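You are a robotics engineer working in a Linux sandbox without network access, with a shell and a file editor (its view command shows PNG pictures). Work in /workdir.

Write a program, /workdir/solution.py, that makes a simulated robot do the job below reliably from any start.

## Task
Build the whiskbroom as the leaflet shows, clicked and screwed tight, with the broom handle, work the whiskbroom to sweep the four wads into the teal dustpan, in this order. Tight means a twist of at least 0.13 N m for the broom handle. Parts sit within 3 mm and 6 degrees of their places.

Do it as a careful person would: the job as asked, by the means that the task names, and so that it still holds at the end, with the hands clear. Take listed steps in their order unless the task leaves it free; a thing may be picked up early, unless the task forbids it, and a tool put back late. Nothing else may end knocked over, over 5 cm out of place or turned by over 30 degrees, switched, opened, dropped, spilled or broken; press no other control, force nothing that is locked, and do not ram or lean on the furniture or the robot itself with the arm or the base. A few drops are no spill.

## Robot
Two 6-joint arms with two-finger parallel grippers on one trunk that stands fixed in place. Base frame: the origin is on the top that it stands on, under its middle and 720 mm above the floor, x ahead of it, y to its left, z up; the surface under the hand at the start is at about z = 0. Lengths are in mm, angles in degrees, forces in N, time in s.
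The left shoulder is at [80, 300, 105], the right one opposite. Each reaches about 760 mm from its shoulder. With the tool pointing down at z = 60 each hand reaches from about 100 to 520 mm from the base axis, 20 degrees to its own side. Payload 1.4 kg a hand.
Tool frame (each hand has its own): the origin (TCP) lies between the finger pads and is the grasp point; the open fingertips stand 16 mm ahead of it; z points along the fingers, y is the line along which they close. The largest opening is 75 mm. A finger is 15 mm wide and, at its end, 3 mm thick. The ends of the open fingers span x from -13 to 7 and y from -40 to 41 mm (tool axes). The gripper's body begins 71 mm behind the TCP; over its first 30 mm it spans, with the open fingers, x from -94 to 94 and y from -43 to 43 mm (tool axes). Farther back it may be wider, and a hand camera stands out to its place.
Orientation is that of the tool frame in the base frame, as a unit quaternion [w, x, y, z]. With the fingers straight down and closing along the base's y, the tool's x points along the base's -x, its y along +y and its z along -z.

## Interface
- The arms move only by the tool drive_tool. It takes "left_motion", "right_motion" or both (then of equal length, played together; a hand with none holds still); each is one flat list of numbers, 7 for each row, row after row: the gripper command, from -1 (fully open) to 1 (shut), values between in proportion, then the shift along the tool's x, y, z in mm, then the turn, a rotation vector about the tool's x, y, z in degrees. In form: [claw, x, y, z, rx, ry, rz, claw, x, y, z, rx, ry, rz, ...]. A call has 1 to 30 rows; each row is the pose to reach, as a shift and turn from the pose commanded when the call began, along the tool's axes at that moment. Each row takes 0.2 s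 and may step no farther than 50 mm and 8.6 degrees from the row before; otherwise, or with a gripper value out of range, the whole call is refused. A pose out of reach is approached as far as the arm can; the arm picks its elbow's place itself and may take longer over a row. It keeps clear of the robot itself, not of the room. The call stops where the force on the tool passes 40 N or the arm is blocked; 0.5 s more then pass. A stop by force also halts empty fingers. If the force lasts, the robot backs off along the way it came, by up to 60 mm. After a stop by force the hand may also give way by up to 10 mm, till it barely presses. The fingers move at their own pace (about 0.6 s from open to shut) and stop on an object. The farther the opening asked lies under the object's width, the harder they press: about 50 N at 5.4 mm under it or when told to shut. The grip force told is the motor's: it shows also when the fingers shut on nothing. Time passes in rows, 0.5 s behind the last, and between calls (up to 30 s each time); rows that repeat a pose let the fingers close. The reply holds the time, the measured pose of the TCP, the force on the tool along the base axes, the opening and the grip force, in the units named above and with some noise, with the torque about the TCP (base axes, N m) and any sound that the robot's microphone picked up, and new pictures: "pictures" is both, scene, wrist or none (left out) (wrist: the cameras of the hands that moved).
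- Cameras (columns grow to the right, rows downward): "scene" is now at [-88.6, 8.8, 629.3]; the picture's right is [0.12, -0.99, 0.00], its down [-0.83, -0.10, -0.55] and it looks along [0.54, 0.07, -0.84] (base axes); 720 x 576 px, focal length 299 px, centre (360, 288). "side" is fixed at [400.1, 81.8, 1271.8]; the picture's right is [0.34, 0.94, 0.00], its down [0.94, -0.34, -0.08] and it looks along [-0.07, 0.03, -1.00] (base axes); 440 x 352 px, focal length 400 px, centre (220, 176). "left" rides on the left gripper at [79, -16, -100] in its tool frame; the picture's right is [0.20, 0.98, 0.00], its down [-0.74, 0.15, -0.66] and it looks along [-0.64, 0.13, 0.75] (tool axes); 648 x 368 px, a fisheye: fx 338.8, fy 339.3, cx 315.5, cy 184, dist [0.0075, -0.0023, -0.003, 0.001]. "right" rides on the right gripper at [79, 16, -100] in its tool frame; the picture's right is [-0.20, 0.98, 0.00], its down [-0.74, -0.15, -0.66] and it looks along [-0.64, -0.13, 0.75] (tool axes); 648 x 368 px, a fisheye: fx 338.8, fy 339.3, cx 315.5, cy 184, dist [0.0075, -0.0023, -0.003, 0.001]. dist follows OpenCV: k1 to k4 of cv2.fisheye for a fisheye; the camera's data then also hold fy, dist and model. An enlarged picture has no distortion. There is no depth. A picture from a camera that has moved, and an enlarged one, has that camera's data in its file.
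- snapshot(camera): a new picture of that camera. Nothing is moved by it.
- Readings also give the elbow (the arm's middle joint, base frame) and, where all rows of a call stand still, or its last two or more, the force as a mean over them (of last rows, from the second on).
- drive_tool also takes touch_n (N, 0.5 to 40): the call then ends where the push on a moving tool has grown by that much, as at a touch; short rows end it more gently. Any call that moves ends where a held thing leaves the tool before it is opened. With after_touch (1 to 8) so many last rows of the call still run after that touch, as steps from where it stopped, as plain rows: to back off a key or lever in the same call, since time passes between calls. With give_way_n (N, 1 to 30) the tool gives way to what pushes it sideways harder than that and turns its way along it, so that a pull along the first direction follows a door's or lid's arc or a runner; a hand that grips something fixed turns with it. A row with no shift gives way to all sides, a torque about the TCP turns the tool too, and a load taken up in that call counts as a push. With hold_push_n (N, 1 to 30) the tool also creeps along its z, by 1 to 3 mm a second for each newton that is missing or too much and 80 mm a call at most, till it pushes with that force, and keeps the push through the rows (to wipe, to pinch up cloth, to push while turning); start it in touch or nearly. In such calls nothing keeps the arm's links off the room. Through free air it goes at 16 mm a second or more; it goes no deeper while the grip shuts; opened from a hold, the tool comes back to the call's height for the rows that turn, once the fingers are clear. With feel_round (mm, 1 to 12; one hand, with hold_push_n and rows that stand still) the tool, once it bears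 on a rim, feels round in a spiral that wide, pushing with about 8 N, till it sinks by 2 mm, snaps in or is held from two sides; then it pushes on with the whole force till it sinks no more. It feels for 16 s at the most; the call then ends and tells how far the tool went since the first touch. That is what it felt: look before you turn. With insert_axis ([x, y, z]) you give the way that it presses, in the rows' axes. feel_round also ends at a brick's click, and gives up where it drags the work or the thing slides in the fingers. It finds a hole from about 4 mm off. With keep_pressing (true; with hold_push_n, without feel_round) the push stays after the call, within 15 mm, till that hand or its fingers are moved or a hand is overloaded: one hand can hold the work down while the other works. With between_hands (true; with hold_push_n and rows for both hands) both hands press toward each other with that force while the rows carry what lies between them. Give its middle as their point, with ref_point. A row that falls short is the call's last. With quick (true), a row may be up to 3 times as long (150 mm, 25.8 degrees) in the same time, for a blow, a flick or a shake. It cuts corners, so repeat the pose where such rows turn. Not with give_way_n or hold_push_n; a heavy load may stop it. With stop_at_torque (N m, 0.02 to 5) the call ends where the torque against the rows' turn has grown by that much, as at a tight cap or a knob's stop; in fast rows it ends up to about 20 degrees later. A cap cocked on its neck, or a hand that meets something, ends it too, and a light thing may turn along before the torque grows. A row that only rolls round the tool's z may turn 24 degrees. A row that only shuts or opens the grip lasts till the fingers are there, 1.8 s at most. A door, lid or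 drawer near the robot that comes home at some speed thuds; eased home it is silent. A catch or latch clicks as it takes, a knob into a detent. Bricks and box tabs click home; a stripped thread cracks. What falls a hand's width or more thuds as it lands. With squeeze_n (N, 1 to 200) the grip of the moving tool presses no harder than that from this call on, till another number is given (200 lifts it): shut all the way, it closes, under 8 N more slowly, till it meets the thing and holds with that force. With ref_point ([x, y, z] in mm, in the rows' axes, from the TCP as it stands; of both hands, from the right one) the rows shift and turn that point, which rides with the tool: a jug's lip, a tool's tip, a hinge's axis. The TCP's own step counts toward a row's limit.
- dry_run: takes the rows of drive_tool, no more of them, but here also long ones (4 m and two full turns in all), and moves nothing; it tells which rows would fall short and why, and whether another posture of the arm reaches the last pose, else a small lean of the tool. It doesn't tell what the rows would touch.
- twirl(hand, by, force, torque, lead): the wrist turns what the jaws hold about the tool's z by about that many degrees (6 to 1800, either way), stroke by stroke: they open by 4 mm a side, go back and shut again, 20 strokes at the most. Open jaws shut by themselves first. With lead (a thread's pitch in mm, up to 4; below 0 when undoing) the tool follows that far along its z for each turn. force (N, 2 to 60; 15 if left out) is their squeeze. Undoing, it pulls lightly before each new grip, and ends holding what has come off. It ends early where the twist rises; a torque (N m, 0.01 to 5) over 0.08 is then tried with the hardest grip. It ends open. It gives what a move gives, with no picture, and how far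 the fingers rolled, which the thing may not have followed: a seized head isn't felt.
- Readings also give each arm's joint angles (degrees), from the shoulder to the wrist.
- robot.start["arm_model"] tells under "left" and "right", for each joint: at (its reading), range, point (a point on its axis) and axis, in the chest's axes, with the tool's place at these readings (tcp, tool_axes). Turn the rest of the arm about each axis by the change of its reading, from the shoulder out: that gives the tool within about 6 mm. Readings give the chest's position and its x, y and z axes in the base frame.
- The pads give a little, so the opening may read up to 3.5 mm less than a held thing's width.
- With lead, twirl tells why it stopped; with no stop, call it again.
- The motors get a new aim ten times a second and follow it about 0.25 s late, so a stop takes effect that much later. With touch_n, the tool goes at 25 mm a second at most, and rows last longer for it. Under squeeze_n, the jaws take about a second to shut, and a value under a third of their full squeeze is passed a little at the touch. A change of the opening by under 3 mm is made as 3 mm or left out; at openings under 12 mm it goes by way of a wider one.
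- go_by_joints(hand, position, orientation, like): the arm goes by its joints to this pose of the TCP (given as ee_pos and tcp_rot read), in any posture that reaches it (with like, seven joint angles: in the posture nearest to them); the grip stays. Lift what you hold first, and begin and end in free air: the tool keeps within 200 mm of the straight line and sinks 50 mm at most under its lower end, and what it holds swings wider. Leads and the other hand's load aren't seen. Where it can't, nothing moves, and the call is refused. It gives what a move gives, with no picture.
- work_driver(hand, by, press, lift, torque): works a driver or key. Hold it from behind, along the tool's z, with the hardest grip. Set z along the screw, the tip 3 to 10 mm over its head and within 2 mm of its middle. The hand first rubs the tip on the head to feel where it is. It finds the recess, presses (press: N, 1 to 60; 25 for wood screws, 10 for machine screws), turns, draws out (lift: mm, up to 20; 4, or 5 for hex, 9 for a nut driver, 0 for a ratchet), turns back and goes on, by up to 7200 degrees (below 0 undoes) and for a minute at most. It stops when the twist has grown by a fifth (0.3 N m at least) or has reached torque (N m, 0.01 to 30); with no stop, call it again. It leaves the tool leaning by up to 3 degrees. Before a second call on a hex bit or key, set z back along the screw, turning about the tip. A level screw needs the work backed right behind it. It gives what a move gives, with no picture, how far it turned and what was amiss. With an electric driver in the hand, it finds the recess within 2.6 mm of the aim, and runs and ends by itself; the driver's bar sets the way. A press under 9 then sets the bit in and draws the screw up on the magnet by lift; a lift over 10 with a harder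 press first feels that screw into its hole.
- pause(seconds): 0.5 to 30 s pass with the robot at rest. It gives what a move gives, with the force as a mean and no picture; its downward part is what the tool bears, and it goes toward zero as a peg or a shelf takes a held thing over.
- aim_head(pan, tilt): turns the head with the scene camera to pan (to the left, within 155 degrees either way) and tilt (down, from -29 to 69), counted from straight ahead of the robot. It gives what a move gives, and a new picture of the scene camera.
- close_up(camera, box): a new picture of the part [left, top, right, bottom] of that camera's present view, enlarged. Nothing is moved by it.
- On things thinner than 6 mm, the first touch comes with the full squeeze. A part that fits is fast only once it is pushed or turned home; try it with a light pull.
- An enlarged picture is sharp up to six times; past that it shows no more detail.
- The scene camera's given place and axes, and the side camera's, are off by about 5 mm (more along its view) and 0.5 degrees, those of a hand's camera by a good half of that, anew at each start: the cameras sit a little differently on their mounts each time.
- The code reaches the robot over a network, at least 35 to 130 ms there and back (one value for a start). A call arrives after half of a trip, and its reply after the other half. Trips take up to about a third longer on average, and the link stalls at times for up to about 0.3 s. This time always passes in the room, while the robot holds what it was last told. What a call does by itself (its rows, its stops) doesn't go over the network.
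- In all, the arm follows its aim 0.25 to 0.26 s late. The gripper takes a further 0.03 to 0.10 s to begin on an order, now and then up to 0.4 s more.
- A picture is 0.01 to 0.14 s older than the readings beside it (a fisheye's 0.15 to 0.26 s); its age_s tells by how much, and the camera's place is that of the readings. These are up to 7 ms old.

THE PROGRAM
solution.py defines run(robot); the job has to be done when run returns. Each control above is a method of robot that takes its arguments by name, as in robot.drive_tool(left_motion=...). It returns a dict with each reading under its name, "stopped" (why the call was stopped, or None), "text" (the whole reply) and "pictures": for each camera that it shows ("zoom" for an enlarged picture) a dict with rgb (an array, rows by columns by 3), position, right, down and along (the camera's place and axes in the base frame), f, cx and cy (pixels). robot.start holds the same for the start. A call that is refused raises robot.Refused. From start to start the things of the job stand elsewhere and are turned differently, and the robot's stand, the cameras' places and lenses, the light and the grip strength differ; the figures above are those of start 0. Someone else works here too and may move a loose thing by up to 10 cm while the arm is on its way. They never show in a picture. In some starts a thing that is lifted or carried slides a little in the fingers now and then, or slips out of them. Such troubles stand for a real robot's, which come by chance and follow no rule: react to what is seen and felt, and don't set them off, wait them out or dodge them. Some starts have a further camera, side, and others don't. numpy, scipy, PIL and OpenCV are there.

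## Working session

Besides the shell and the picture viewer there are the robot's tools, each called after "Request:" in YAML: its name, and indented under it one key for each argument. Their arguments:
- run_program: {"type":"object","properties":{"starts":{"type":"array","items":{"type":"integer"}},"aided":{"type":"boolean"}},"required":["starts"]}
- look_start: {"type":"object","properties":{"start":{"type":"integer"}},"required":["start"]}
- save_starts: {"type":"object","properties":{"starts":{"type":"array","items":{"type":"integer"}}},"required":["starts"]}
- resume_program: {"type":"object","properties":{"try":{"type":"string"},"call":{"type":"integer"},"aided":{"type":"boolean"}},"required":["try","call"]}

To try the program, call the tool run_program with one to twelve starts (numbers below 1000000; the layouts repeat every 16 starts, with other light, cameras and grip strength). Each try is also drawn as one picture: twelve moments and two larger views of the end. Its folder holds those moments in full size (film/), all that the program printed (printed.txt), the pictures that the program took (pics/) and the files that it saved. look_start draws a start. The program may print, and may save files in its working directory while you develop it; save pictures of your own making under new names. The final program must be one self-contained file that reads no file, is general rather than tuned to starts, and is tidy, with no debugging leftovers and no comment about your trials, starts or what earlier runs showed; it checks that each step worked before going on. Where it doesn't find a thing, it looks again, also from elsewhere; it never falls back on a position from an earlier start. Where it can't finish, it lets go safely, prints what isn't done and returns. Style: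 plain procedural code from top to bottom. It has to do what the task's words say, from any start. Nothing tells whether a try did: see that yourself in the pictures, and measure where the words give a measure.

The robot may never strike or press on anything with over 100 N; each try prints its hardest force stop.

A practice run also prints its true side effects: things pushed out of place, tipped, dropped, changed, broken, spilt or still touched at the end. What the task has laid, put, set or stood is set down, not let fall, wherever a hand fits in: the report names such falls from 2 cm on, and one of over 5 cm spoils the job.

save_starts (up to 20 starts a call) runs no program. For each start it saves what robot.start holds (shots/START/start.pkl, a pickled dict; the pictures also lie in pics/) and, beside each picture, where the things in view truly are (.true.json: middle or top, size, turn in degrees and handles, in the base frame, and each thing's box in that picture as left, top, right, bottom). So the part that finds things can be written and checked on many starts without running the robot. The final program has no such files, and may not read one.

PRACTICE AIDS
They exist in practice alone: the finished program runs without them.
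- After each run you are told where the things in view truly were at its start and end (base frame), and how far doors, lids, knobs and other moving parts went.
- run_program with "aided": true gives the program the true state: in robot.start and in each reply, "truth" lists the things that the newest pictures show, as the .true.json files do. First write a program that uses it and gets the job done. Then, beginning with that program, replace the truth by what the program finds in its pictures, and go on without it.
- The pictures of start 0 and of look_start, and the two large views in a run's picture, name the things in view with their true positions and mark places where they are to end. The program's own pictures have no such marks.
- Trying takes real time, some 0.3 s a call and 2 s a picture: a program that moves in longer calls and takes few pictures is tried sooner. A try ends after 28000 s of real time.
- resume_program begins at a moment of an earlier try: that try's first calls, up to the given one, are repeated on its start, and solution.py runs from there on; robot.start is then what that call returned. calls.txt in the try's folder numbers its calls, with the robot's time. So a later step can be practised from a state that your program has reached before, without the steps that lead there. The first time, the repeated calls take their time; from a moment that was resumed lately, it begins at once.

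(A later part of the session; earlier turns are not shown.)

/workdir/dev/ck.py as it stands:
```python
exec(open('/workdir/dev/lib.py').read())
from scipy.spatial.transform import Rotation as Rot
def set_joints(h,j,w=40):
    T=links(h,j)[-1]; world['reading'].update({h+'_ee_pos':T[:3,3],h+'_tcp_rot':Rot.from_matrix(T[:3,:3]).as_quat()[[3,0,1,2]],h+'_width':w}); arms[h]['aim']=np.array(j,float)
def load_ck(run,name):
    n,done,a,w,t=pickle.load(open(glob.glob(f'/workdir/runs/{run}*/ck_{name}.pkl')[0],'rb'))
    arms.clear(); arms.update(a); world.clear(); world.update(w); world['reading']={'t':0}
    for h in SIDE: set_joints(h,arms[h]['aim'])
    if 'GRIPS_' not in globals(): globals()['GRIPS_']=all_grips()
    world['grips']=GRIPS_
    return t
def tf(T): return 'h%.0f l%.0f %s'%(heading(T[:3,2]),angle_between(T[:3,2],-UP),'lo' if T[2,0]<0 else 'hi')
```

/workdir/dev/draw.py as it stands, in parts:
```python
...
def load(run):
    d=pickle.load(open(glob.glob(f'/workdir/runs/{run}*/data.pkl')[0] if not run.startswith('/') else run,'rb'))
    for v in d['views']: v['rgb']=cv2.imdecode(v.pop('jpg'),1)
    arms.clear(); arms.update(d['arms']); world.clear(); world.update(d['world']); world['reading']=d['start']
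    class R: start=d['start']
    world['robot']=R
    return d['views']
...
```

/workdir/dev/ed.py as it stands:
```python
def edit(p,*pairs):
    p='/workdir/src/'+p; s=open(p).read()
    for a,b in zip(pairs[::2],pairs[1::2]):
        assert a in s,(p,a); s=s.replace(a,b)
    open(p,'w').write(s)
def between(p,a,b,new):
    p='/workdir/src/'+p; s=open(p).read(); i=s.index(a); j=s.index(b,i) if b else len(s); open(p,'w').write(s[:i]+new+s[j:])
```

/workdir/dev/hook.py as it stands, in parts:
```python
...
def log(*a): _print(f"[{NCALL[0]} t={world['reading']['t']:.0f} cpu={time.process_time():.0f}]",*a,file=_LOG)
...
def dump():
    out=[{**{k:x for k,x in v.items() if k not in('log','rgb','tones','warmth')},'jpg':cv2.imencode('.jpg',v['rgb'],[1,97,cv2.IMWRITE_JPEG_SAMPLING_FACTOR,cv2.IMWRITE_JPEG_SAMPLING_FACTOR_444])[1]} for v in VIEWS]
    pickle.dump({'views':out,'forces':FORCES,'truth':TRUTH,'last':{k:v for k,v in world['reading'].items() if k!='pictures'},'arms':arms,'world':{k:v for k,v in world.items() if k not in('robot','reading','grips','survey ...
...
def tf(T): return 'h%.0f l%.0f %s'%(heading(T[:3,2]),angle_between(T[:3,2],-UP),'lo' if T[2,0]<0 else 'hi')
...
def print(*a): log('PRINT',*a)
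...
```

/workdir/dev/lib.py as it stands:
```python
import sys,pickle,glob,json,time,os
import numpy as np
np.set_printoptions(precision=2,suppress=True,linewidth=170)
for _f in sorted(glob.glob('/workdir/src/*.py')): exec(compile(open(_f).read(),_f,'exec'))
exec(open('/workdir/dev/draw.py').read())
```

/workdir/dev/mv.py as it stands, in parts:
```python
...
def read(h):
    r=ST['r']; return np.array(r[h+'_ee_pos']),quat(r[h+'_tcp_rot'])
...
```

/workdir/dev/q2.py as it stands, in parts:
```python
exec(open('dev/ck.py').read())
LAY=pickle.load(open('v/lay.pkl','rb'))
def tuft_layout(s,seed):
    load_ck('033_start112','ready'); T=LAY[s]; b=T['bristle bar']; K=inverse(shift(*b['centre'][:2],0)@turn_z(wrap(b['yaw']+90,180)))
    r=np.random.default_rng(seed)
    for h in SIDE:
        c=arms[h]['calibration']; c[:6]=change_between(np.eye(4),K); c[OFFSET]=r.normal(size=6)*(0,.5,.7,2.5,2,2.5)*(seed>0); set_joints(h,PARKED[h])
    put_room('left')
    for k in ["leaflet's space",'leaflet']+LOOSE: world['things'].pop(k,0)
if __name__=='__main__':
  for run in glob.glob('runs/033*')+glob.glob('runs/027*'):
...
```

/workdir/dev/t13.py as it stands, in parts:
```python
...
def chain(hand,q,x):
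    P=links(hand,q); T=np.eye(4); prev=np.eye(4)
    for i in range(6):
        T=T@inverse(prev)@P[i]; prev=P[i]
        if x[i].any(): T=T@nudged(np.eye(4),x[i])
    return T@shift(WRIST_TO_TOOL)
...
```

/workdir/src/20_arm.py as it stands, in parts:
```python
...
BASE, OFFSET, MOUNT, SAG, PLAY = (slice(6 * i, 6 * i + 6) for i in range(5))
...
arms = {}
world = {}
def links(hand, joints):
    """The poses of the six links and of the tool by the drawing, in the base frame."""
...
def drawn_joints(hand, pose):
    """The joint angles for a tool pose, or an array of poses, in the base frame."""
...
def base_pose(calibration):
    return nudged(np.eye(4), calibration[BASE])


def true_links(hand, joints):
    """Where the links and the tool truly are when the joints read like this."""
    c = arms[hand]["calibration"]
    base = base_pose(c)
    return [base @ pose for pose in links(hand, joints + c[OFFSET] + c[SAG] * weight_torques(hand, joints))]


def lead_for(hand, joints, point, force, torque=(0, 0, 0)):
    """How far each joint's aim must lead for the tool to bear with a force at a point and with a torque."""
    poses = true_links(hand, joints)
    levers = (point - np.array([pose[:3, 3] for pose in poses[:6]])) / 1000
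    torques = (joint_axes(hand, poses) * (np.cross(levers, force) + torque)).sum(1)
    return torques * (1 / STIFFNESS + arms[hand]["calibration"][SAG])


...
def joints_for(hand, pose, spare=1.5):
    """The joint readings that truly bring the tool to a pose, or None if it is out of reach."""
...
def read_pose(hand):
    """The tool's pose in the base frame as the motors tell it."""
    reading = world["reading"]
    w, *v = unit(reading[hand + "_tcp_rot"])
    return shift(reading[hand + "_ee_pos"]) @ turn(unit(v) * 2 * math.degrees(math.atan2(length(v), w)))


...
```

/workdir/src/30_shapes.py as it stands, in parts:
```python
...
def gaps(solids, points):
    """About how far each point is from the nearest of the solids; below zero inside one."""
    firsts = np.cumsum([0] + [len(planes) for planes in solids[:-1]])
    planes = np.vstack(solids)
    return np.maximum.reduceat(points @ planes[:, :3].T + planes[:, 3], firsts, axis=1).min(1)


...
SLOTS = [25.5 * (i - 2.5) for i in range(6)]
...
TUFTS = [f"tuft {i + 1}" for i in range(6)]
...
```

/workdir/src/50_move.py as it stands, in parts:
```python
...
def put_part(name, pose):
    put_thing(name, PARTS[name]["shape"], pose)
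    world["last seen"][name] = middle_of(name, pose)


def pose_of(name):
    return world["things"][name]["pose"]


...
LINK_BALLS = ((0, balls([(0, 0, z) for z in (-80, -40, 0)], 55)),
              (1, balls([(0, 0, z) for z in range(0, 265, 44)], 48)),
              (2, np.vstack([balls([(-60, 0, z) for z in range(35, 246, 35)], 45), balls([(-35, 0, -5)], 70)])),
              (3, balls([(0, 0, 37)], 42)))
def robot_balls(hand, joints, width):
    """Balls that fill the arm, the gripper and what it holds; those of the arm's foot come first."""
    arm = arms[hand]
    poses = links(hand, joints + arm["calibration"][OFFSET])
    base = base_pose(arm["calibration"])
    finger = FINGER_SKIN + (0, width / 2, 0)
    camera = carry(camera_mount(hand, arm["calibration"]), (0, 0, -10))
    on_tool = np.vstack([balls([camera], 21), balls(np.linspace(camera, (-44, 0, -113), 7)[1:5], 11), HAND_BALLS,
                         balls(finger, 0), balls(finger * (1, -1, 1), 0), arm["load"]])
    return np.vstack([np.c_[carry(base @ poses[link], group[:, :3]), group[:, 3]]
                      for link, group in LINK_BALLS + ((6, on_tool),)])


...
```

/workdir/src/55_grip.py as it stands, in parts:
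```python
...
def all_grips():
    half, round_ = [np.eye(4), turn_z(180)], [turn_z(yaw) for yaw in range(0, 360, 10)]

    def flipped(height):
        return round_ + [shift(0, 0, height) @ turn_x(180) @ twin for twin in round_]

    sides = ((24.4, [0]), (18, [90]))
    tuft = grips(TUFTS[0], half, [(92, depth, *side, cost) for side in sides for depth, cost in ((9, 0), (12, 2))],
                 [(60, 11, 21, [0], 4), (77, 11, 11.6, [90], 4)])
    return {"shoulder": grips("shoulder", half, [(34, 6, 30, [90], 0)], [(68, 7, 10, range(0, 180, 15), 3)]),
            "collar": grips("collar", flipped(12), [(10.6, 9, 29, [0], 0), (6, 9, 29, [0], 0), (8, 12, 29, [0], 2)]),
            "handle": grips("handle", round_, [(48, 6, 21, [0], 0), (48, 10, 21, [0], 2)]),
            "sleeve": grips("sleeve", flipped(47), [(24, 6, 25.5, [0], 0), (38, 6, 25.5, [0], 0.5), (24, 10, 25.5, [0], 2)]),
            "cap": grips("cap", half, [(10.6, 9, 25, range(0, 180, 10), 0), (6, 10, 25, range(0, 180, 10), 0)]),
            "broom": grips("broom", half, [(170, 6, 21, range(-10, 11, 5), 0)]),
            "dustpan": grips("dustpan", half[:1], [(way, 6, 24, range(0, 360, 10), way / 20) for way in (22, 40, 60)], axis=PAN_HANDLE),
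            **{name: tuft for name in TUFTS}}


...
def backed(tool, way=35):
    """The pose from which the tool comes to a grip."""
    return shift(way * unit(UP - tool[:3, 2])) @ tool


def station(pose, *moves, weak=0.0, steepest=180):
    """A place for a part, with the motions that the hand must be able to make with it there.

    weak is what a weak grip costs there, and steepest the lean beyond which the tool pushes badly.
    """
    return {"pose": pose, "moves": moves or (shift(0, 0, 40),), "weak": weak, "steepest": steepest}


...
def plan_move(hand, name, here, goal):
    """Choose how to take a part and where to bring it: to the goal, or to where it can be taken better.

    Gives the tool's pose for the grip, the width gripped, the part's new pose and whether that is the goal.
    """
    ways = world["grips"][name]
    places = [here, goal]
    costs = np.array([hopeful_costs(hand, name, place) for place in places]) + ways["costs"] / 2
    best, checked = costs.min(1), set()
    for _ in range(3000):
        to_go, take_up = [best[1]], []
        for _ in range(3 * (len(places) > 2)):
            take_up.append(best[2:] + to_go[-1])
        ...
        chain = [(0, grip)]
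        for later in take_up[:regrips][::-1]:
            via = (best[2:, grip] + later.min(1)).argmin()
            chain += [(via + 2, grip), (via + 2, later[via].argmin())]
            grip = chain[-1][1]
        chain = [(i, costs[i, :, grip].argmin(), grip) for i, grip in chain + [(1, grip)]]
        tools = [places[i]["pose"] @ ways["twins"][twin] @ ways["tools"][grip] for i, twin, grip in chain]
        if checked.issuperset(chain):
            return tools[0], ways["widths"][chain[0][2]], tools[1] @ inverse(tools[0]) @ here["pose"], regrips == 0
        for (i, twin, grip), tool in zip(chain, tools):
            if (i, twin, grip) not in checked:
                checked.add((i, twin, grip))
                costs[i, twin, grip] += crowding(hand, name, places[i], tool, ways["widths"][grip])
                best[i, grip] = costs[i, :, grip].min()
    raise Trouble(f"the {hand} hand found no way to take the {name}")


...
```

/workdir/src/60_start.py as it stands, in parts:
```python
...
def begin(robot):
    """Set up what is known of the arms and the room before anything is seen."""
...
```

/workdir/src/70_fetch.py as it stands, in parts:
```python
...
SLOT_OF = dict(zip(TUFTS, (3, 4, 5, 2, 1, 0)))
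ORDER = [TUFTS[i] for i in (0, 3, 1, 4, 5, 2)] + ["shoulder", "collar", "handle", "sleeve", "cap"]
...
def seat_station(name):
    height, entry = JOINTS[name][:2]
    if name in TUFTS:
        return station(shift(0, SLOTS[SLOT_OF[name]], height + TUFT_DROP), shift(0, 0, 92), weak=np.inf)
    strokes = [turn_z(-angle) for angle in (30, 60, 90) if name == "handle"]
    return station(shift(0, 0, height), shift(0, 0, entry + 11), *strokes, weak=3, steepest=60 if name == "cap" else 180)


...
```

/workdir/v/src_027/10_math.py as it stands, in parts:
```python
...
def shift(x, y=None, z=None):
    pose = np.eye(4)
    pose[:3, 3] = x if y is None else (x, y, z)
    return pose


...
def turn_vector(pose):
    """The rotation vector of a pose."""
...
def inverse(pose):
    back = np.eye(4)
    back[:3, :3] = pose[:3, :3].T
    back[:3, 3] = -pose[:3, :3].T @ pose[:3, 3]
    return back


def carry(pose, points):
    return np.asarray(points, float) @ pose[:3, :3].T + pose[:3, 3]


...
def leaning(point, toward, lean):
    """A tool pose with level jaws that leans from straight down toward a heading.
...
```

```bash
cd /workdir; cp -r src v/src_033; cat > /tmp/e.py <<'EOF'
exec(open('/workdir/dev/ed.py').read())
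edit('50_move.py','''    poses = links(hand, joints + arm["calibration"][OFFSET])
    base = base_pose(arm["calibration"])
''','''    poses = true_links(hand, joints)
''','carry(base @ poses[link], group[:, :3])','carry(poses[link], group[:, :3])')
edit('55_grip.py','[(60, 11, 21, [0], 4), (77, 11, 11.6, [90], 4)]','[(60, 11, 21, [0], 4)]',
'''    Gives the tool's pose for the grip, the width gripped, the part's new pose and whether that is the goal.
''','''    Gives the tool's pose for the grip, the width gripped, the part's new pose, whether that is the goal,
    and the cost of the whole way.
''',
'''            return tools[0], ways["widths"][chain[0][2]], tools[1] @ inverse(tools[0]) @ here["pose"], regrips == 0
''','''            return tools[0], ways["widths"][chain[0][2]], tools[1] @ inverse(tools[0]) @ here["pose"], regrips == 0, totals.min()
''')
EOF
python /tmp/e.py; cat > dev/q3.py <<'EOF'
exec(open('dev/q2.py').read().split("if __name__")[0])
spare_stations=lambda name:[station(shift(0,0,900))]
for s in eval(sys.argv[1]):
  for seed in (0,1,2):
    tuft_layout(s,seed+10*s*(seed>0)); out=[]
    for name in ORDER[:6]:
        for hand in ('left','right') if name in TUFTS[1:3] else ('left',):
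            try:
                tool,w,pose,at,c=plan_move(hand,name,station(pose_of(name),shift(0,0,45)),seat_station(name)); out.append(f"{name[-1]}{hand[0]} {tf(tool)} {c:.0f}")
            except Trouble as e: out.append(f'{name[-1]}{hand[0]} ---')
        put_part(name,shift(0,SLOTS[SLOT_OF[name]],16.7))
    print(s,seed,' | '.join(out),flush=True)
EOF
(timeout 550 python dev/q3.py 0,2,12,1,6,10 > /tmp/a.txt &  timeout 550 python dev/q3.py 8,13,11,4,14,3,5 > /tmp/b.txt; wait); cat /tmp/a.txt /tmp/b.txt
```

```text
0 0 1l h0 l36 lo 4 | 4l h0 l39 lo 6 | 2l h0 l30 lo 6 | 2r h90 l51 lo 5 | 5l h0 l39 lo 6 | 6l h0 l42 lo 6 | 3l --- | 3r ---
0 1 1l h0 l39 lo 4 | 4l h0 l42 lo 6 | 2l h0 l30 lo 7 | 2r h90 l51 lo 5 | 5l h0 l42 lo 6 | 6l h0 l45 lo 6 | 3l --- | 3r ---
0 2 1l h0 l42 lo 4 | 4l h0 l42 lo 6 | 2l h0 l30 lo 8 | 2r h90 l51 lo 5 | 5l h0 l45 lo 6 | 6l h0 l48 lo 6 | 3l --- | 3r ---
2 0 1l h0 l36 lo 5 | 4l h0 l39 lo 6 | 2l h0 l27 lo 8 | 2r h90 l48 lo 4 | 5l h0 l39 lo 6 | 6l h0 l45 lo 6 | 3l --- | 3r h90 l51 lo 9
2 1 1l h0 l33 lo 5 | 4l h0 l36 lo 6 | 2l h0 l24 lo 7 | 2r h90 l48 lo 4 | 5l h0 l36 lo 6 | 6l h0 l42 lo 6 | 3l h90 l21 hi 13 | 3r h90 l51 lo 10
2 2 1l h0 l39 lo 5 | 4l h0 l39 lo 6 | 2l h0 l27 lo 8 | 2r h90 l48 lo 4 | 5l h0 l42 lo 6 | 6l h0 l45 lo 6 | 3l --- | 3r h90 l51 lo 9
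12 0 1l h0 l36 lo 4 | 4l h0 l39 lo 6 | 2l h0 l24 lo 17 | 2r h90 l48 lo 4 | 5l h0 l39 lo 6 | 6l h0 l42 lo 6 | 3l --- | 3r ---
12 1 1l h0 l39 lo 4 | 4l h0 l39 lo 6 | 2l --- | 2r h90 l51 lo 4 | 5l h0 l42 lo 6 | 6l h0 l45 lo 6 | 3l --- | 3r ---
12 2 1l h0 l33 lo 4 | 4l h0 l36 lo 6 | 2l h0 l21 lo 10 | 2r h90 l48 lo 4 | 5l h0 l36 lo 6 | 6l h0 l39 lo 6 | 3l h90 l27 hi 14 | 3r ---
1 0 1l h0 l39 lo 5 | 4l h0 l39 lo 6 | 2l h0 l33 lo 6 | 2r h90 l51 lo 5 | 5l h0 l42 lo 6 | 6l h0 l45 lo 6 | 3l --- | 3r h90 l51 lo 11
1 1 1l h0 l39 lo 5 | 4l h0 l42 lo 6 | 2l h0 l33 lo 6 | 2r h90 l51 lo 5 | 5l h0 l42 lo 6 | 6l h0 l48 lo 6 | 3l --- | 3r h90 l51 lo 11
1 2 1l h0 l36 lo 4 | 4l h0 l39 lo 6 | 2l h0 l30 lo 6 | 2r h90 l51 lo 5 | 5l h0 l42 lo 6 | 6l h0 l45 lo 6 | 3l --- | 3r h90 l51 lo 11
6 0 1l h0 l39 lo 5 | 4l h0 l39 lo 6 | 2l h0 l33 lo 6 | 2r h90 l51 lo 5 | 5l h0 l42 lo 6 | 6l h0 l45 lo 6 | 3l --- | 3r ---
6 1 1l h0 l39 lo 5 | 4l h0 l42 lo 6 | 2l h0 l33 lo 6 | 2r h90 l51 lo 5 | 5l h0 l45 lo 6 | 6l h0 l48 lo 6 | 3l --- | 3r ---
6 2 1l h0 l39 lo 5 | 4l h0 l42 lo 6 | 2l h0 l33 lo 6 | 2r h90 l51 lo 5 | 5l h0 l42 lo 6 | 6l h0 l48 lo 6 | 3l --- | 3r ---
10 0 1l h0 l39 lo 4 | 4l h0 l39 lo 6 | 2l h0 l30 lo 6 | 2r h90 l51 lo 5 | 5l h0 l42 lo 6 | 6l h0 l45 lo 6 | 3l --- | 3r ---
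10 1 1l h0 l36 lo 4 | 4l h0 l39 lo 6 | 2l h0 l30 lo 6 | 2r h90 l51 lo 5 | 5l h0 l39 lo 6 | 6l h0 l42 lo 6 | 3l h90 l30 hi 14 | 3r ---
10 2 1l h0 l39 lo 5 | 4l h0 l42 lo 6 | 2l h0 l30 lo 7 | 2r h90 l51 lo 5 | 5l h0 l42 lo 6 | 6l h0 l45 lo 6 | 3l --- | 3r ---
8 0 1l h0 l42 lo 4 | 4l h0 l42 lo 6 | 2l h0 l39 lo 5 | 2r --- | 5l h0 l45 lo 6 | 6l h0 l51 lo 6 | 3l h0 l36 lo 5 | 3r ---
8 1 1l h0 l39 lo 4 | 4l h0 l42 lo 5 | 2l h0 l39 lo 5 | 2r --- | 5l h0 l45 lo 5 | 6l h0 l51 lo 6 | 3l h0 l36 lo 5 | 3r ---
8 2 1l h0 l42 lo 4 | 4l h0 l45 lo 6 | 2l h0 l39 lo 5 | 2r --- | 5l h0 l48 lo 6 | 6l h0 l51 lo 6 | 3l h0 l39 lo 5 | 3r ---
13 0 1l h0 l45 lo 5 | 4l h0 l51 lo 6 | 2l h0 l42 lo 6 | 2r h90 l54 lo 8 | 5l h0 l54 lo 7 | 6l h0 l57 lo 7 | 3l h0 l39 lo 5 | 3r ---
13 1 1l h0 l45 lo 4 | 4l h0 l51 lo 6 | 2l h0 l42 lo 6 | 2r h90 l54 lo 8 | 5l h0 l54 lo 6 | 6l h0 l57 lo 7 | 3l h0 l42 lo 5 | 3r ---
13 2 1l h0 l45 lo 5 | 4l h0 l48 lo 6 | 2l h0 l42 lo 6 | 2r h90 l54 lo 7 | 5l h0 l54 lo 6 | 6l h0 l57 lo 7 | 3l h0 l39 lo 5 | 3r ---
11 0 1l h0 l42 lo 4 | 4l h0 l45 lo 6 | 2l h0 l39 lo 6 | 2r h90 l51 lo 5 | 5l h0 l51 lo 6 | 6l h0 l54 lo 6 | 3l h0 l39 lo 5 | 3r h90 l51 lo 10
11 1 1l h0 l42 lo 4 | 4l h0 l45 lo 6 | 2l h0 l42 lo 6 | 2r h90 l51 lo 5 | 5l h0 l51 lo 6 | 6l h0 l54 lo 6 | 3l h0 l39 lo 5 | 3r h90 l51 lo 10
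11 2 1l h0 l42 lo 5 | 4l h0 l45 lo 6 | 2l h0 l39 lo 6 | 2r h90 l51 lo 5 | 5l h0 l51 lo 6 | 6l h0 l54 lo 6 | 3l h0 l39 lo 5 | 3r h90 l51 lo 10
4 0 1l h0 l42 lo 5 | 4l h0 l45 lo 6 | 2l h0 l39 lo 6 | 2r --- | 5l h0 l48 lo 7 | 6l h0 l54 lo 7 | 3l h0 l33 lo 6 | 3r ---
4 1 1l h0 l42 lo 5 | 4l h0 l45 lo 7 | 2l h0 l39 lo 6 | 2r --- | 5l h0 l48 lo 7 | 6l h0 l54 lo 7 | 3l h0 l33 lo 6 | 3r ---
4 2 1l h0 l42 lo 5 | 4l h-90 l42 lo 7 | 2l h0 l39 lo 6 | 2r --- | 5l h-90 l48 lo 7 | 6l h0 l54 lo 7 | 3l h0 l33 lo 6 | 3r ---
14 0 1l h0 l42 lo 5 | 4l h0 l45 lo 6 | 2l h0 l39 lo 6 | 2r h90 l54 lo 7 | 5l h0 l48 lo 6 | 6l h0 l54 lo 7 | 3l h0 l33 lo 6 | 3r ---
14 1 1l h0 l45 lo 5 | 4l h0 l45 lo 7 | 2l h0 l42 lo 6 | 2r h90 l54 lo 7 | 5l h0 l48 lo 7 | 6l h0 l54 lo 7 | 3l h0 l36 lo 6 | 3r ---
14 2 1l h0 l42 lo 5 | 4l h0 l45 lo 6 | 2l h0 l39 lo 6 | 2r h90 l54 lo 8 | 5l h0 l48 lo 6 | 6l h0 l54 lo 7 | 3l h0 l33 lo 6 | 3r ---
3 0 1l h0 l39 lo 4 | 4l h0 l42 lo 6 | 2l h0 l36 lo 5 | 2r h90 l51 lo 6 | 5l h0 l42 lo 6 | 6l h0 l45 lo 6 | 3l h0 l30 lo 5 | 3r ---
3 1 1l h0 l42 lo 4 | 4l h0 l42 lo 6 | 2l h0 l39 lo 5 | 2r h90 l51 lo 6 | 5l h0 l45 lo 6 | 6l h0 l48 lo 6 | 3l h0 l30 lo 6 | 3r ---
3 2 1l h0 l39 lo 4 | 4l h0 l39 lo 6 | 2l h0 l36 lo 5 | 2r h90 l51 lo 6 | 5l h0 l42 lo 6 | 6l h0 l45 lo 6 | 3l h0 l30 lo 5 | 3r ---
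5 0 1l h0 l39 lo 4 | 4l h0 l39 lo 6 | 2l h0 l33 lo 5 | 2r h90 l51 lo 5 | 5l h0 l42 lo 6 | 6l h0 l45 lo 6 | 3l h0 l27 lo 9 | 3r ---
5 1 1l h0 l36 lo 4 | 4l h0 l39 lo 6 | 2l h0 l33 lo 5 | 2r h90 l51 lo 5 | 5l h0 l42 lo 6 | 6l h0 l45 lo 6 | 3l h0 l24 lo 7 | 3r ---
5 2 1l h0 l39 lo 4 | 4l h0 l39 lo 6 | 2l h0 l33 lo 5 | 2r h90 l51 lo 5 | 5l h0 l42 lo 6 | 6l h0 l45 lo 6 | 3l h0 l27 lo 9 | 3r ---
```

```bash
cd /workdir; grep -h "plan_move left tuft 3" runs/02[5-8]*/log.txt | cut -c1-120; python - <<'EOF'
import pickle
d=pickle.load(open('/workdir/shots/0/start.pkl','rb'))
print(d['arm_model']['left'])
EOF
```

```text
[208 t=339 cpu=27] plan_move left tuft 3 ('h0 l39 lo', np.float64(24.4), array([ 0., 64., 35.]), np.True_)
[208 t=339 cpu=27] plan_move left tuft 3 ('h0 l39 lo', np.float64(24.4), array([ 0., 64., 35.]), np.True_)
[211 t=342 cpu=30] plan_move left tuft 3 ('h0 l30 lo', np.float64(24.4), array([ 0., 64., 35.]), np.True_)
[211 t=342 cpu=30] plan_move left tuft 3 ('h0 l30 lo', np.float64(24.4), array([ 0., 64., 35.]), np.True_)
[222 t=351 cpu=38] plan_move left tuft 3 ('h0 l27 lo', np.float64(24.4), array([-0., 64., 35.]), np.True_)
[222 t=351 cpu=38] plan_move left tuft 3 ('h0 l27 lo', np.float64(24.4), array([-0., 64., 35.]), np.True_)
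[241 t=380 cpu=45] plan_move left tuft 3 ('h0 l27 lo', np.float64(24.4), array([-0., 64., 35.]), np.True_)
[241 t=380 cpu=45] plan_move left tuft 3 ('h0 l27 lo', np.float64(24.4), array([-0., 64., 35.]), np.True_)
[221 t=364 cpu=35] plan_move left tuft 3 ('h0 l30 lo', np.float64(24.4), array([ 0., 64., 35.]), np.True_)
[221 t=364 cpu=35] plan_move left tuft 3 ('h0 l30 lo', np.float64(24.4), array([ 0., 64., 35.]), np.True_)
{'at': [0.29, 24.76, 0.0, 73.06, 81.66, 89.57, 0.73], 'range': [[-148.0, 173.0], [-88.0, 118.0], [0.0, 0.0], [2.0, 175.0], [-88.0, 88.0], [2.0, 178.0], [-118.0, 118.0]], 'point': [[60.0, 300.0, -40.9], [80.0, 299.9, 0.0], [80.0, 299.9, 0.0], [190.6, 299.3, 239.8], [441.5, 298.0, 265.8], [481.6, 297.9, 192.2], [442.4, 297.8, 156.5]], 'axis': [[0.0, 0.0, -1.0], [0.0051, 1.0, 0.0], [0.0, 0.0, 0.0], [0.0051, 1.0, 0.0], [0.0051, 1.0, 0.0], [0.9999, -0.0051, 0.0089], [-0.0089, 0.0075, 0.9999]], 'slides': [False, False, False, False, False, False, False], 'tcp': [399.6, 296.5, 25.2], 'tool_axes': [[-0.9999, -0.0077, -0.0088], [-0.0077, 0.9999, -0.0076], [0.0089, -0.0075, -0.9999]]}
```

```bash
cd /workdir; cat > dev/e13.py <<'EOF'
def experiment(robot):
    begin(robot)
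    back=inverse(read_pose('left'))
    for r in (160,180,200):
        for lean in range(15,61,6):
            T=leaning((60+r,300,101),0,lean)@shift(0,0,-9); s=back@T
            reply=robot.dry_run(left_motion=[0.0,*map(float,s[:3,3]),*map(float,turn_vector(s))])
            log(r,lean,drawn_joints('left',T).round(),reply['text'].replace('\n',' ')[:260])
EOF
./mk e13
```

```text
(no output)
```

Request:
run_program:
  starts: [0]

```text
start 0: the program ran to its end; ended at 4 s after 24 calls; force stops 0; side effects: none; picture: runs/034_start0/film.png
truly, at the start (base frame, mm): bristle bar middle [395.0, 41.0, 95.0], turned -92.0 degrees; broom collar middle [467.0, -158.0, 6.0], turned -95.0 degrees; grip sleeve middle [232.0, -142.0, 33.0], turned 127.0 degrees; bristle tuft middle [362.0, 317.0, 58.0], turned -92.0 degrees; bristle tuft middle [361.0, 257.0, 58.0], turned -92.0 degrees; bristle tuft middle [359.0, 197.0, 58.0], turned -92.0 degrees; bristle tuft middle [252.0, 320.0, 58.0], turned -92.0 degrees; bristle tuft middle [251.0, 260.0, 58.0], turned -92.0 degrees; bristle tuft middle [249.0, 200.0, 58.0], turned -92.0 degrees; broom shoulder middle [374.0, -171.0, 47.0], turned -92.0 degrees; broom handle middle [294.0, -146.0, 67.0], turned -92.0 degrees; hanging cap middle [268.0, -225.0, 22.0], turned 65.0 degrees; teal dustpan middle [491.0, 615.0, 32.0], turned -93.0 degrees; orange tissue wad middle [304.0, 438.0, 13.0], turned 167.0 degrees; small yellow t-shirt middle [606.0, 229.0, 32.0], its own corners (two of the hem, then the upper outer ends) [[527.0, 225.0, 1.0], [599.0, 233.0, 1.0], [655.0, 131.0, 1.0], [551.0, 306.0, 1.0]], the middle of its top edge [690.0, 206.0, 5.0], 21% lying open; whiskbroom leaflet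 middle [601.0, -145.0, 133.0], turned -88.0 degrees
truly, at the end (base frame, mm): bristle bar middle [395.0, 41.0, 95.0], turned -92.0 degrees; broom collar middle [467.0, -158.0, 6.0], turned -95.0 degrees; grip sleeve middle [232.0, -142.0, 33.0], turned 127.0 degrees; bristle tuft middle [362.0, 317.0, 58.0], turned -92.0 degrees; bristle tuft middle [361.0, 257.0, 58.0], turned -92.0 degrees; bristle tuft middle [359.0, 197.0, 58.0], turned -92.0 degrees; bristle tuft middle [252.0, 320.0, 58.0], turned -92.0 degrees; bristle tuft middle [251.0, 260.0, 58.0], turned -92.0 degrees; bristle tuft middle [249.0, 200.0, 58.0], turned -92.0 degrees; broom shoulder middle [374.0, -171.0, 47.0], turned -92.0 degrees; broom handle middle [294.0, -146.0, 67.0], turned -92.0 degrees; hanging cap middle [268.0, -225.0, 22.0], turned 65.0 degrees; teal dustpan middle [491.0, 615.0, 32.0], turned -93.0 degrees; orange tissue wad middle [304.0, 438.0, 13.0], turned 167.0 degrees; small yellow t-shirt middle [606.0, 229.0, 32.0], its own corners (two of the hem, then the upper outer ends) [[527.0, 225.0, 1.0], [599.0, 233.0, 1.0], [655.0, 131.0, 1.0], [551.0, 306.0, 1.0]], the middle of its top edge [690.0, 206.0, 5.0], 21% lying open; whiskbroom leaflet middle [601.0, -145.0, 133.0], turned -88.0 degrees
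```

```bash
cd /workdir; ./lg 034 40 230
```

```text
[0 t=0] 160 15 [-0. -30. 129. 66. 90. -0.] every row is in reach
[0 t=0] 160 21 [-0. -37. 133. 63. 90. -0.] every row is in reach
[0 t=0] 160 27 [-0. -44. 137. 60. 90. -0.] left hand would fall short: row 1 (row 1: the arm would meet the robot's body; short by 12.0 mm and 2.0 degrees; no clear posture reaches the last pose from here; it does with the tool tu
[0 t=0] 160 33 [-0. -50. 140. 57. 90. -0.] left hand would fall short: row 1 (row 1: the arm would meet the robot's body; short by 22.0 mm and 4.0 degrees; no clear posture reaches the last pose from here; it does with the tool tu
[0 t=0] 160 39 [-0. -58. 144. 55. 90. -0.] left hand would fall short: row 1 (row 1: the arm would meet the robot's body; short by 34.0 mm and 7.0 degrees; no clear posture reaches the last pose from here; it does with the tool tu
[0 t=0] 160 45 [-0. -65. 147. 53. 90. -0.] left hand would fall short: row 1 (row 1: the arm would meet the robot's body; short by 42.0 mm and 9.0 degrees; no clear posture reaches the last pose from here; it does with the tool tu
[0 t=0] 160 51 [-0. -73. 151. 51. 90. -0.] left hand would fall short: row 1 (row 1: the arm would meet the robot's body; short by 51.0 mm and 13.0 degrees; no clear posture reaches the last pose from here; it does with the tool t
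[0 t=0] 160 57 [-0. -82. 154. 50. 90. -0.] left hand would fall short: row 1 (row 1: the arm would meet the robot's body; short by 58.0 mm and 17.0 degrees; no clear posture reaches the last pose from here)
[0 t=0] 180 15 [-0. -26. 127. 64. 90. -0.] every row is in reach
[0 t=0] 180 21 [-0. -32. 131. 60. 90. -0.] every row is in reach
[0 t=0] 180 27 [-0. -38. 135. 56. 90. -0.] every row is in reach
[0 t=0] 180 33 [-0. -45. 139. 53. 90. -0.] left hand would fall short: row 1 (row 1: the arm would meet the robot's body; short by 9.0 mm and 2.0 degrees; no clear posture reaches the last pose from here; it does with the tool tur
[0 t=0] 180 39 [-0. -52. 143. 50. 90. -0.] left hand would fall short: row 1 (row 1: the arm would meet the robot's body; short by 22.0 mm and 5.0 degrees; no clear posture reaches the last pose from here; it does with the tool tu
[0 t=0] 180 45 [-0. -60. 147. 47. 90. -0.] left hand would fall short: row 1 (row 1: the arm would meet the robot's body; short by 31.0 mm and 8.0 degrees; no clear posture reaches the last pose from here; it does with the tool tu
[0 t=0] 180 51 [-0. -67. 151. 45. 90. -0.] left hand would fall short: row 1 (row 1: the arm would meet the robot's body; short by 38.0 mm and 11.0 degrees; no clear posture reaches the last pose from here; it does with the tool t
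[0 t=0] 180 57 [-0. -75. 155. 43. 90. -0.] left hand would fall short: row 1 (row 1: the arm would meet the robot's body; short by 43.0 mm and 14.0 degrees; no clear posture reaches the last pose from here; it does with the tool t
[0 t=0] 200 15 [-0. -21. 124. 62. 90. -0.] every row is in reach
[0 t=0] 200 21 [-0. -27. 129. 57. 90. -0.] every row is in reach
[0 t=0] 200 27 [-0. -33. 133. 53. 90. -0.] every row is in reach
[0 t=0] 200 33 [-0. -40. 138. 49. 90. -0.] every row is in reach
[0 t=0] 200 39 [-0. -47. 142. 46. 90. -0.] left hand would fall short: row 1 (row 1: the arm would meet the robot's body; short by 9.0 mm and 2.0 degrees; no clear posture reaches the last pose from here; it does with the tool tur
[0 t=0] 200 45 [-0. -54. 147. 42. 90. -0.] left hand would fall short: row 1 (row 1: the arm would meet the robot's body; short by 19.0 mm and 6.0 degrees; no clear posture reaches the last pose from here; it does with the tool tu
[0 t=0] 200 51 [-0. -61. 151. 39. 90. -0.] left hand would fall short: row 1 (row 1: the arm would meet the robot's body; short by 24.0 mm and 8.0 degrees; no clear posture reaches the last pose from here; it does with the tool tu
[0 t=0] 200 57 [-0. -69. 156. 36. 90. -0.] left hand would fall short: row 1 (row 1: the arm would meet the robot's body; short by 28.0 mm and 11.0 degrees; no clear posture reaches the last pose from here; it does with the tool t
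```

```bash
cd /workdir; cat > dev/e13.py <<'EOF'
def experiment(robot):
    begin(robot)
    back=inverse(read_pose('left')); r=np.random.default_rng(0); out=[]
    arms['left']['calibration'][SAG]=0
    while len(out)<900:
        j=r.uniform((-40,-88,80,0,40,-118),(50,20,174,87,140,118))
        if len(out)%2: j[4]=r.normal(90,12); j[5]=r.normal(0,20)
        own=robot_balls('left',j,40); a,b=own[19:],own[:10]
        g=(cdist(a[:,:3],b[:,:3])-a[:,3:]-b[:,3]).min()
        if not -45<g<12 or (a[:,2]-a[:,3]).min()<5: continue
        T=links('left',j)[-1]; s=back@T
        try: reply=robot.dry_run(left_motion=[0.0,*map(float,s[:3,3]),*map(float,turn_vector(s))])
        except robot.Refused as e: log(e); continue
        out.append((j,g,reply['text']))
    pickle.dump(out,open('self.pkl','wb'))
EOF
./mk e13
```

```text
(no output)
```

Request:
run_program:
  starts: [0]
  aided: true

```text
start 0: the program ran to its end; ended at 88 s after 900 calls; force stops 0; side effects: none; picture: runs/035_start0/film.png
truly, at the start (base frame, mm): bristle bar middle [395.0, 41.0, 95.0], turned -92.0 degrees; broom collar middle [467.0, -158.0, 6.0], turned -95.0 degrees; grip sleeve middle [232.0, -142.0, 33.0], turned 127.0 degrees; bristle tuft middle [362.0, 317.0, 58.0], turned -92.0 degrees; bristle tuft middle [361.0, 257.0, 58.0], turned -92.0 degrees; bristle tuft middle [359.0, 197.0, 58.0], turned -92.0 degrees; bristle tuft middle [252.0, 320.0, 58.0], turned -92.0 degrees; bristle tuft middle [251.0, 260.0, 58.0], turned -92.0 degrees; bristle tuft middle [249.0, 200.0, 58.0], turned -92.0 degrees; broom shoulder middle [374.0, -171.0, 47.0], turned -92.0 degrees; broom handle middle [294.0, -146.0, 67.0], turned -92.0 degrees; hanging cap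 middle [268.0, -225.0, 22.0], turned 65.0 degrees; teal dustpan middle [491.0, 615.0, 32.0], turned -93.0 degrees; orange tissue wad middle [304.0, 438.0, 13.0], turned 167.0 degrees; small yellow t-shirt middle [606.0, 229.0, 32.0], its own corners (two of the hem, then the upper outer ends) [[527.0, 225.0, 1.0], [599.0, 233.0, 1.0], [655.0, 131.0, 1.0], [551.0, 306.0, 1.0]], the middle of its top edge [690.0, 206.0, 5.0], 21% lying open; whiskbroom leaflet middle [601.0, -145.0, 133.0], turned -88.0 degrees
truly, at the end (base frame, mm): bristle bar middle [395.0, 41.0, 95.0], turned -92.0 degrees; broom collar middle [467.0, -158.0, 6.0], turned -95.0 degrees; grip sleeve middle [232.0, -142.0, 33.0], turned 127.0 degrees; bristle tuft middle [362.0, 317.0, 58.0], turned -92.0 degrees; bristle tuft middle [361.0, 257.0, 58.0], turned -92.0 degrees; bristle tuft middle [359.0, 197.0, 58.0], turned -92.0 degrees; bristle tuft middle [252.0, 320.0, 58.0], turned -92.0 degrees; bristle tuft middle [251.0, 260.0, 58.0], turned -92.0 degrees; bristle tuft middle [249.0, 200.0, 58.0], turned -92.0 degrees; broom shoulder middle [374.0, -171.0, 47.0], turned -92.0 degrees; broom handle middle [294.0, -146.0, 67.0], turned -92.0 degrees; hanging cap middle [268.0, -225.0, 22.0], turned 65.0 degrees; teal dustpan middle [491.0, 615.0, 32.0], turned -93.0 degrees; orange tissue wad middle [304.0, 438.0, 13.0], turned 167.0 degrees; small yellow t-shirt middle [606.0, 229.0, 32.0], its own corners (two of the hem, then the upper outer ends) [[527.0, 225.0, 1.0], [599.0, 233.0, 1.0], [655.0, 131.0, 1.0], [551.0, 306.0, 1.0]], the middle of its top edge [690.0, 206.0, 5.0], 21% lying open; whiskbroom leaflet middle [601.0, -145.0, 133.0], turned -88.0 degrees
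```

```bash
cd /workdir; cat > dev/q4.py <<'EOF'
exec(open('dev/ck.py').read())
import collections,re
load_ck('033_start112','ready'); c=arms['left']['calibration']; c[:12]=0; c[SAG]=0; c[MOUNT]=0
D=pickle.load(open('runs/035_start0/self.pkl','rb'))
print(collections.Counter(re.sub(r'[-\d.]+','#',t)[:150] for _,_,t in D).most_common(8))
rows=[]
for j,g,t in D:
    own=robot_balls('left',j,40); a,b=own[19:],own[:10]; G=cdist(a[:,:3],b[:,:3])-a[:,3:]-b[:,3]; i,k=np.unravel_index(G.argmin(),G.shape)
    rows.append((g,i,k,'every row' in t,'no clear' in t))
R=np.array(rows)
for nm,sel in (('camera',R[:,1]==0),('stalk',(R[:,1]>0)&(R[:,1]<5)),('hand',(R[:,1]>4)&(R[:,1]<26)),('finger',R[:,1]>25)):
  for nk,sk in (('base low',R[:,2]<2),('base top',R[:,2]==2),('shoulder',R[:,2]==3),('upper',R[:,2]>3)):
    S=R[sel&sk]
    if len(S): print(nm,nk,len(S),'ok from',np.sort(S[S[:,3]>0,0])[:4].round(),'bad up to',np.sort(S[S[:,4]>0,0])[-6:].round())
EOF
python dev/q4.py
```

```text
[("left hand would fall short: row # (row #: the arm would meet the robot's body; short by # mm and # degrees; no clear posture reaches the last pose fro", 601), ('every row is in reach', 254), ('left hand would fall short: row # (row #: joint # at its end (# is at the shoulder); short by # mm and # degrees; no clear posture reaches the last po', 17), ('left hand would fall short: row # (row #: joint # at its end (# is at the shoulder); short by # mm and # degrees; another posture of the arm reaches t', 13), ("left hand would fall short: row # (row #: the arm would meet the robot's body; short by # mm and # degrees; another posture of the arm reaches the las", 12), ("left hand would fall short: row # (row #: the arm can't take that pose from this posture; short by # mm and # degrees; another posture of the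 arm reac", 2), ("left hand would fall short: row # (row #: the arm can't take that pose from this posture; short by # mm and # degrees; no clear posture reaches the la", 1)]
camera base low 34 ok from [-0.  7. 10.] bad up to [-2.  0.  1.  4.  6. 11.]
camera base top 60 ok from [-7. -7. -4. -2.] bad up to [-7. -5. -5. -5. -4. -3.]
camera shoulder 163 ok from [-7. -5. -5. -4.] bad up to [-6. -5. -3. -3. -2. -2.]
camera upper 279 ok from [-15. -15. -15. -15.] bad up to [-6. -2. -2. -1.  0.  1.]
stalk base low 3 ok from [] bad up to [-42. -40. -38.]
stalk base top 9 ok from [] bad up to [-39. -38. -38. -37. -29. -23.]
stalk shoulder 10 ok from [11.] bad up to [-37. -34. -33. -18.  -4.   5.]
stalk upper 4 ok from [] bad up to [-43. -41. -35. -24.]
hand base low 5 ok from [5.] bad up to [-38. -33. -19. -18.]
hand base top 8 ok from [] bad up to [-39. -33. -33. -15. -10.  -6.]
hand shoulder 156 ok from [-4. -3. -1. -1.] bad up to [ 4.  4.  9.  9.  9. 10.]
hand upper 1 ok from [] bad up to [8.]
finger base low 24 ok from [ 4.  7. 11.] bad up to [-15. -15. -14.  -9.  11.  11.]
finger base top 9 ok from [8.] bad up to [-43. -41. -36. -28. -23.  -5.]
finger shoulder 134 ok from [3. 5. 6. 9.] bad up to [ 5.  6.  8.  8.  9. 12.]
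finger upper 1 ok from [] bad up to [8.]
```

```bash
cd /workdir; cat >> dev/q4.py <<'EOF'
for r in (160,180,200):
  for lean in (21,27,33):
    T=leaning((60+r,300,101),0,lean)@shift(0,0,-9); o=[]
    for P in (T,backed(T,15),backed(T),shift(0,0,45)@T):
        own=robot_balls('left',drawn_joints('left',P),40); a,b=own[19:],own[:10]; G=cdist(a[:,:3],b[:,:3])-a[:,3:]-b[:,3]; i,k=np.unravel_index(G.argmin(),G.shape); o.append((round(G.min()),int(i),int(k)))
    print(r,lean,o)
# camera centre relative to the upper arm for labelled samples
import matplotlib; matplotlib.use('Agg'); import matplotlib.pyplot as plt
f,ax=plt.subplots(1,2,figsize=(11,5.5))
for (j,g,t),row in zip(D,R):
    if row[1]==0 and ('every row' in t or "robot's body" in t):
        P=links('left',j); p=carry(inverse(P[1])@P[6]@arms['left']['mount'],(0,0,-10))
        if p[2]>-30: ax[0].plot(p[2],np.hypot(p[0],p[1]),'.',c='g' if row[3] else 'r'); 
        if p[2]>30: ax[1].plot(p[1],p[0],'.',c='g' if row[3] else 'r')
ax[0].grid(); ax[1].grid(); f.savefig('v/a.png',dpi=80)
EOF
python dev/q4.py | tail -9
```

```text
160 21 [(-7, 0, 4), (2, 0, 4), (8, 0, 5), (16, 0, 5)]
160 27 [(-16, 0, 4), (-8, 0, 4), (3, 0, 5), (12, 0, 5)]
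160 33 [(-23, 0, 4), (-18, 0, 4), (-6, 0, 4), (6, 0, 4)]
180 21 [(5, 0, 4), (12, 0, 4), (19, 0, 5), (26, 0, 5)]
180 27 [(-3, 0, 4), (2, 0, 4), (12, 0, 4), (22, 0, 5)]
180 33 [(-12, 0, 3), (-6, 0, 4), (2, 0, 4), (14, 0, 4)]
200 21 [(19, 0, 4), (24, 0, 4), (30, 0, 5), (37, 0, 5)]
200 27 [(11, 0, 4), (15, 0, 4), (22, 0, 4), (34, 0, 4)]
200 33 [(-1, 0, 3), (7, 0, 4), (12, 0, 4), (25, 0, 4)]Traceback (most recent call last):
  File "/workdir/dev/q4.py", line 22, in <module>
    import matplotlib; matplotlib.use('Agg'); import matplotlib.pyplot as plt
    ^^^^^^^^^^^^^^^^^
ModuleNotFoundError: No module named 'matplotlib'
```

```bash
cd /workdir; cat > dev/q5.py <<'EOF'
exec(open('dev/ck.py').read())
load_ck('033_start112','tuft6'); print(arms['left']['calibration'][MOUNT],arms['left']['mount'][:3,3])
for lean in (15,18,21,27,33):
    T=pose_of('tuft 3')@leaning((0,0,92),0,lean)@shift(0,0,-9); j=joints_for('left',T)
    own=robot_balls('left',j,39); a,b=own[19:],own[:10]; G=cdist(a[:,:3],b[:,:3])-a[:,3:]-b[:,3]
    print(lean,j.round(),G.min().round(),{n:round((gaps(t['planes'],own[10:,:3])-own[10:,3]).min()) for n,t in world['things'].items() if (gaps(t['planes'],own[10:,:3])-own[10:,3]).min()<40}, (cdist(own[19:20,:3],own[10:19,:3])-21-own[10:19,3]).min(),sum(len(g) for _,g in LINK_BALLS))
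EOF
python dev/q5.py
```

```text
[ 5.7  -1.63 -1.54 -0.22  0.01  0.03] [  79.32  -16.17 -101.67]
15 [ -6. -22. 125.  62.  88.  -6.] 13.0 {"dustpan's space": 21, 'tuft 3': 7} 102.0916789421079 19
18 [ -6. -25. 127.  60.  88.  -7.] 8.0 {"dustpan's space": 22, 'tuft 3': 7} 102.09019502706462 19
21 [ -7. -28. 129.  58.  87.  -7.] 4.0 {"dustpan's space": 22, 'tuft 3': 7} 102.08974554948225 19
27 [ -8. -34. 134.  54.  86.  -7.] -4.0 {"dustpan's space": 22, 'tuft 3': 7} 102.09223951448854 19
33 [ -9. -41. 138.  50.  85.  -8.] -16.0 {"dustpan's space": 22, 'tuft 3': 7} 102.09944981888415 19
```

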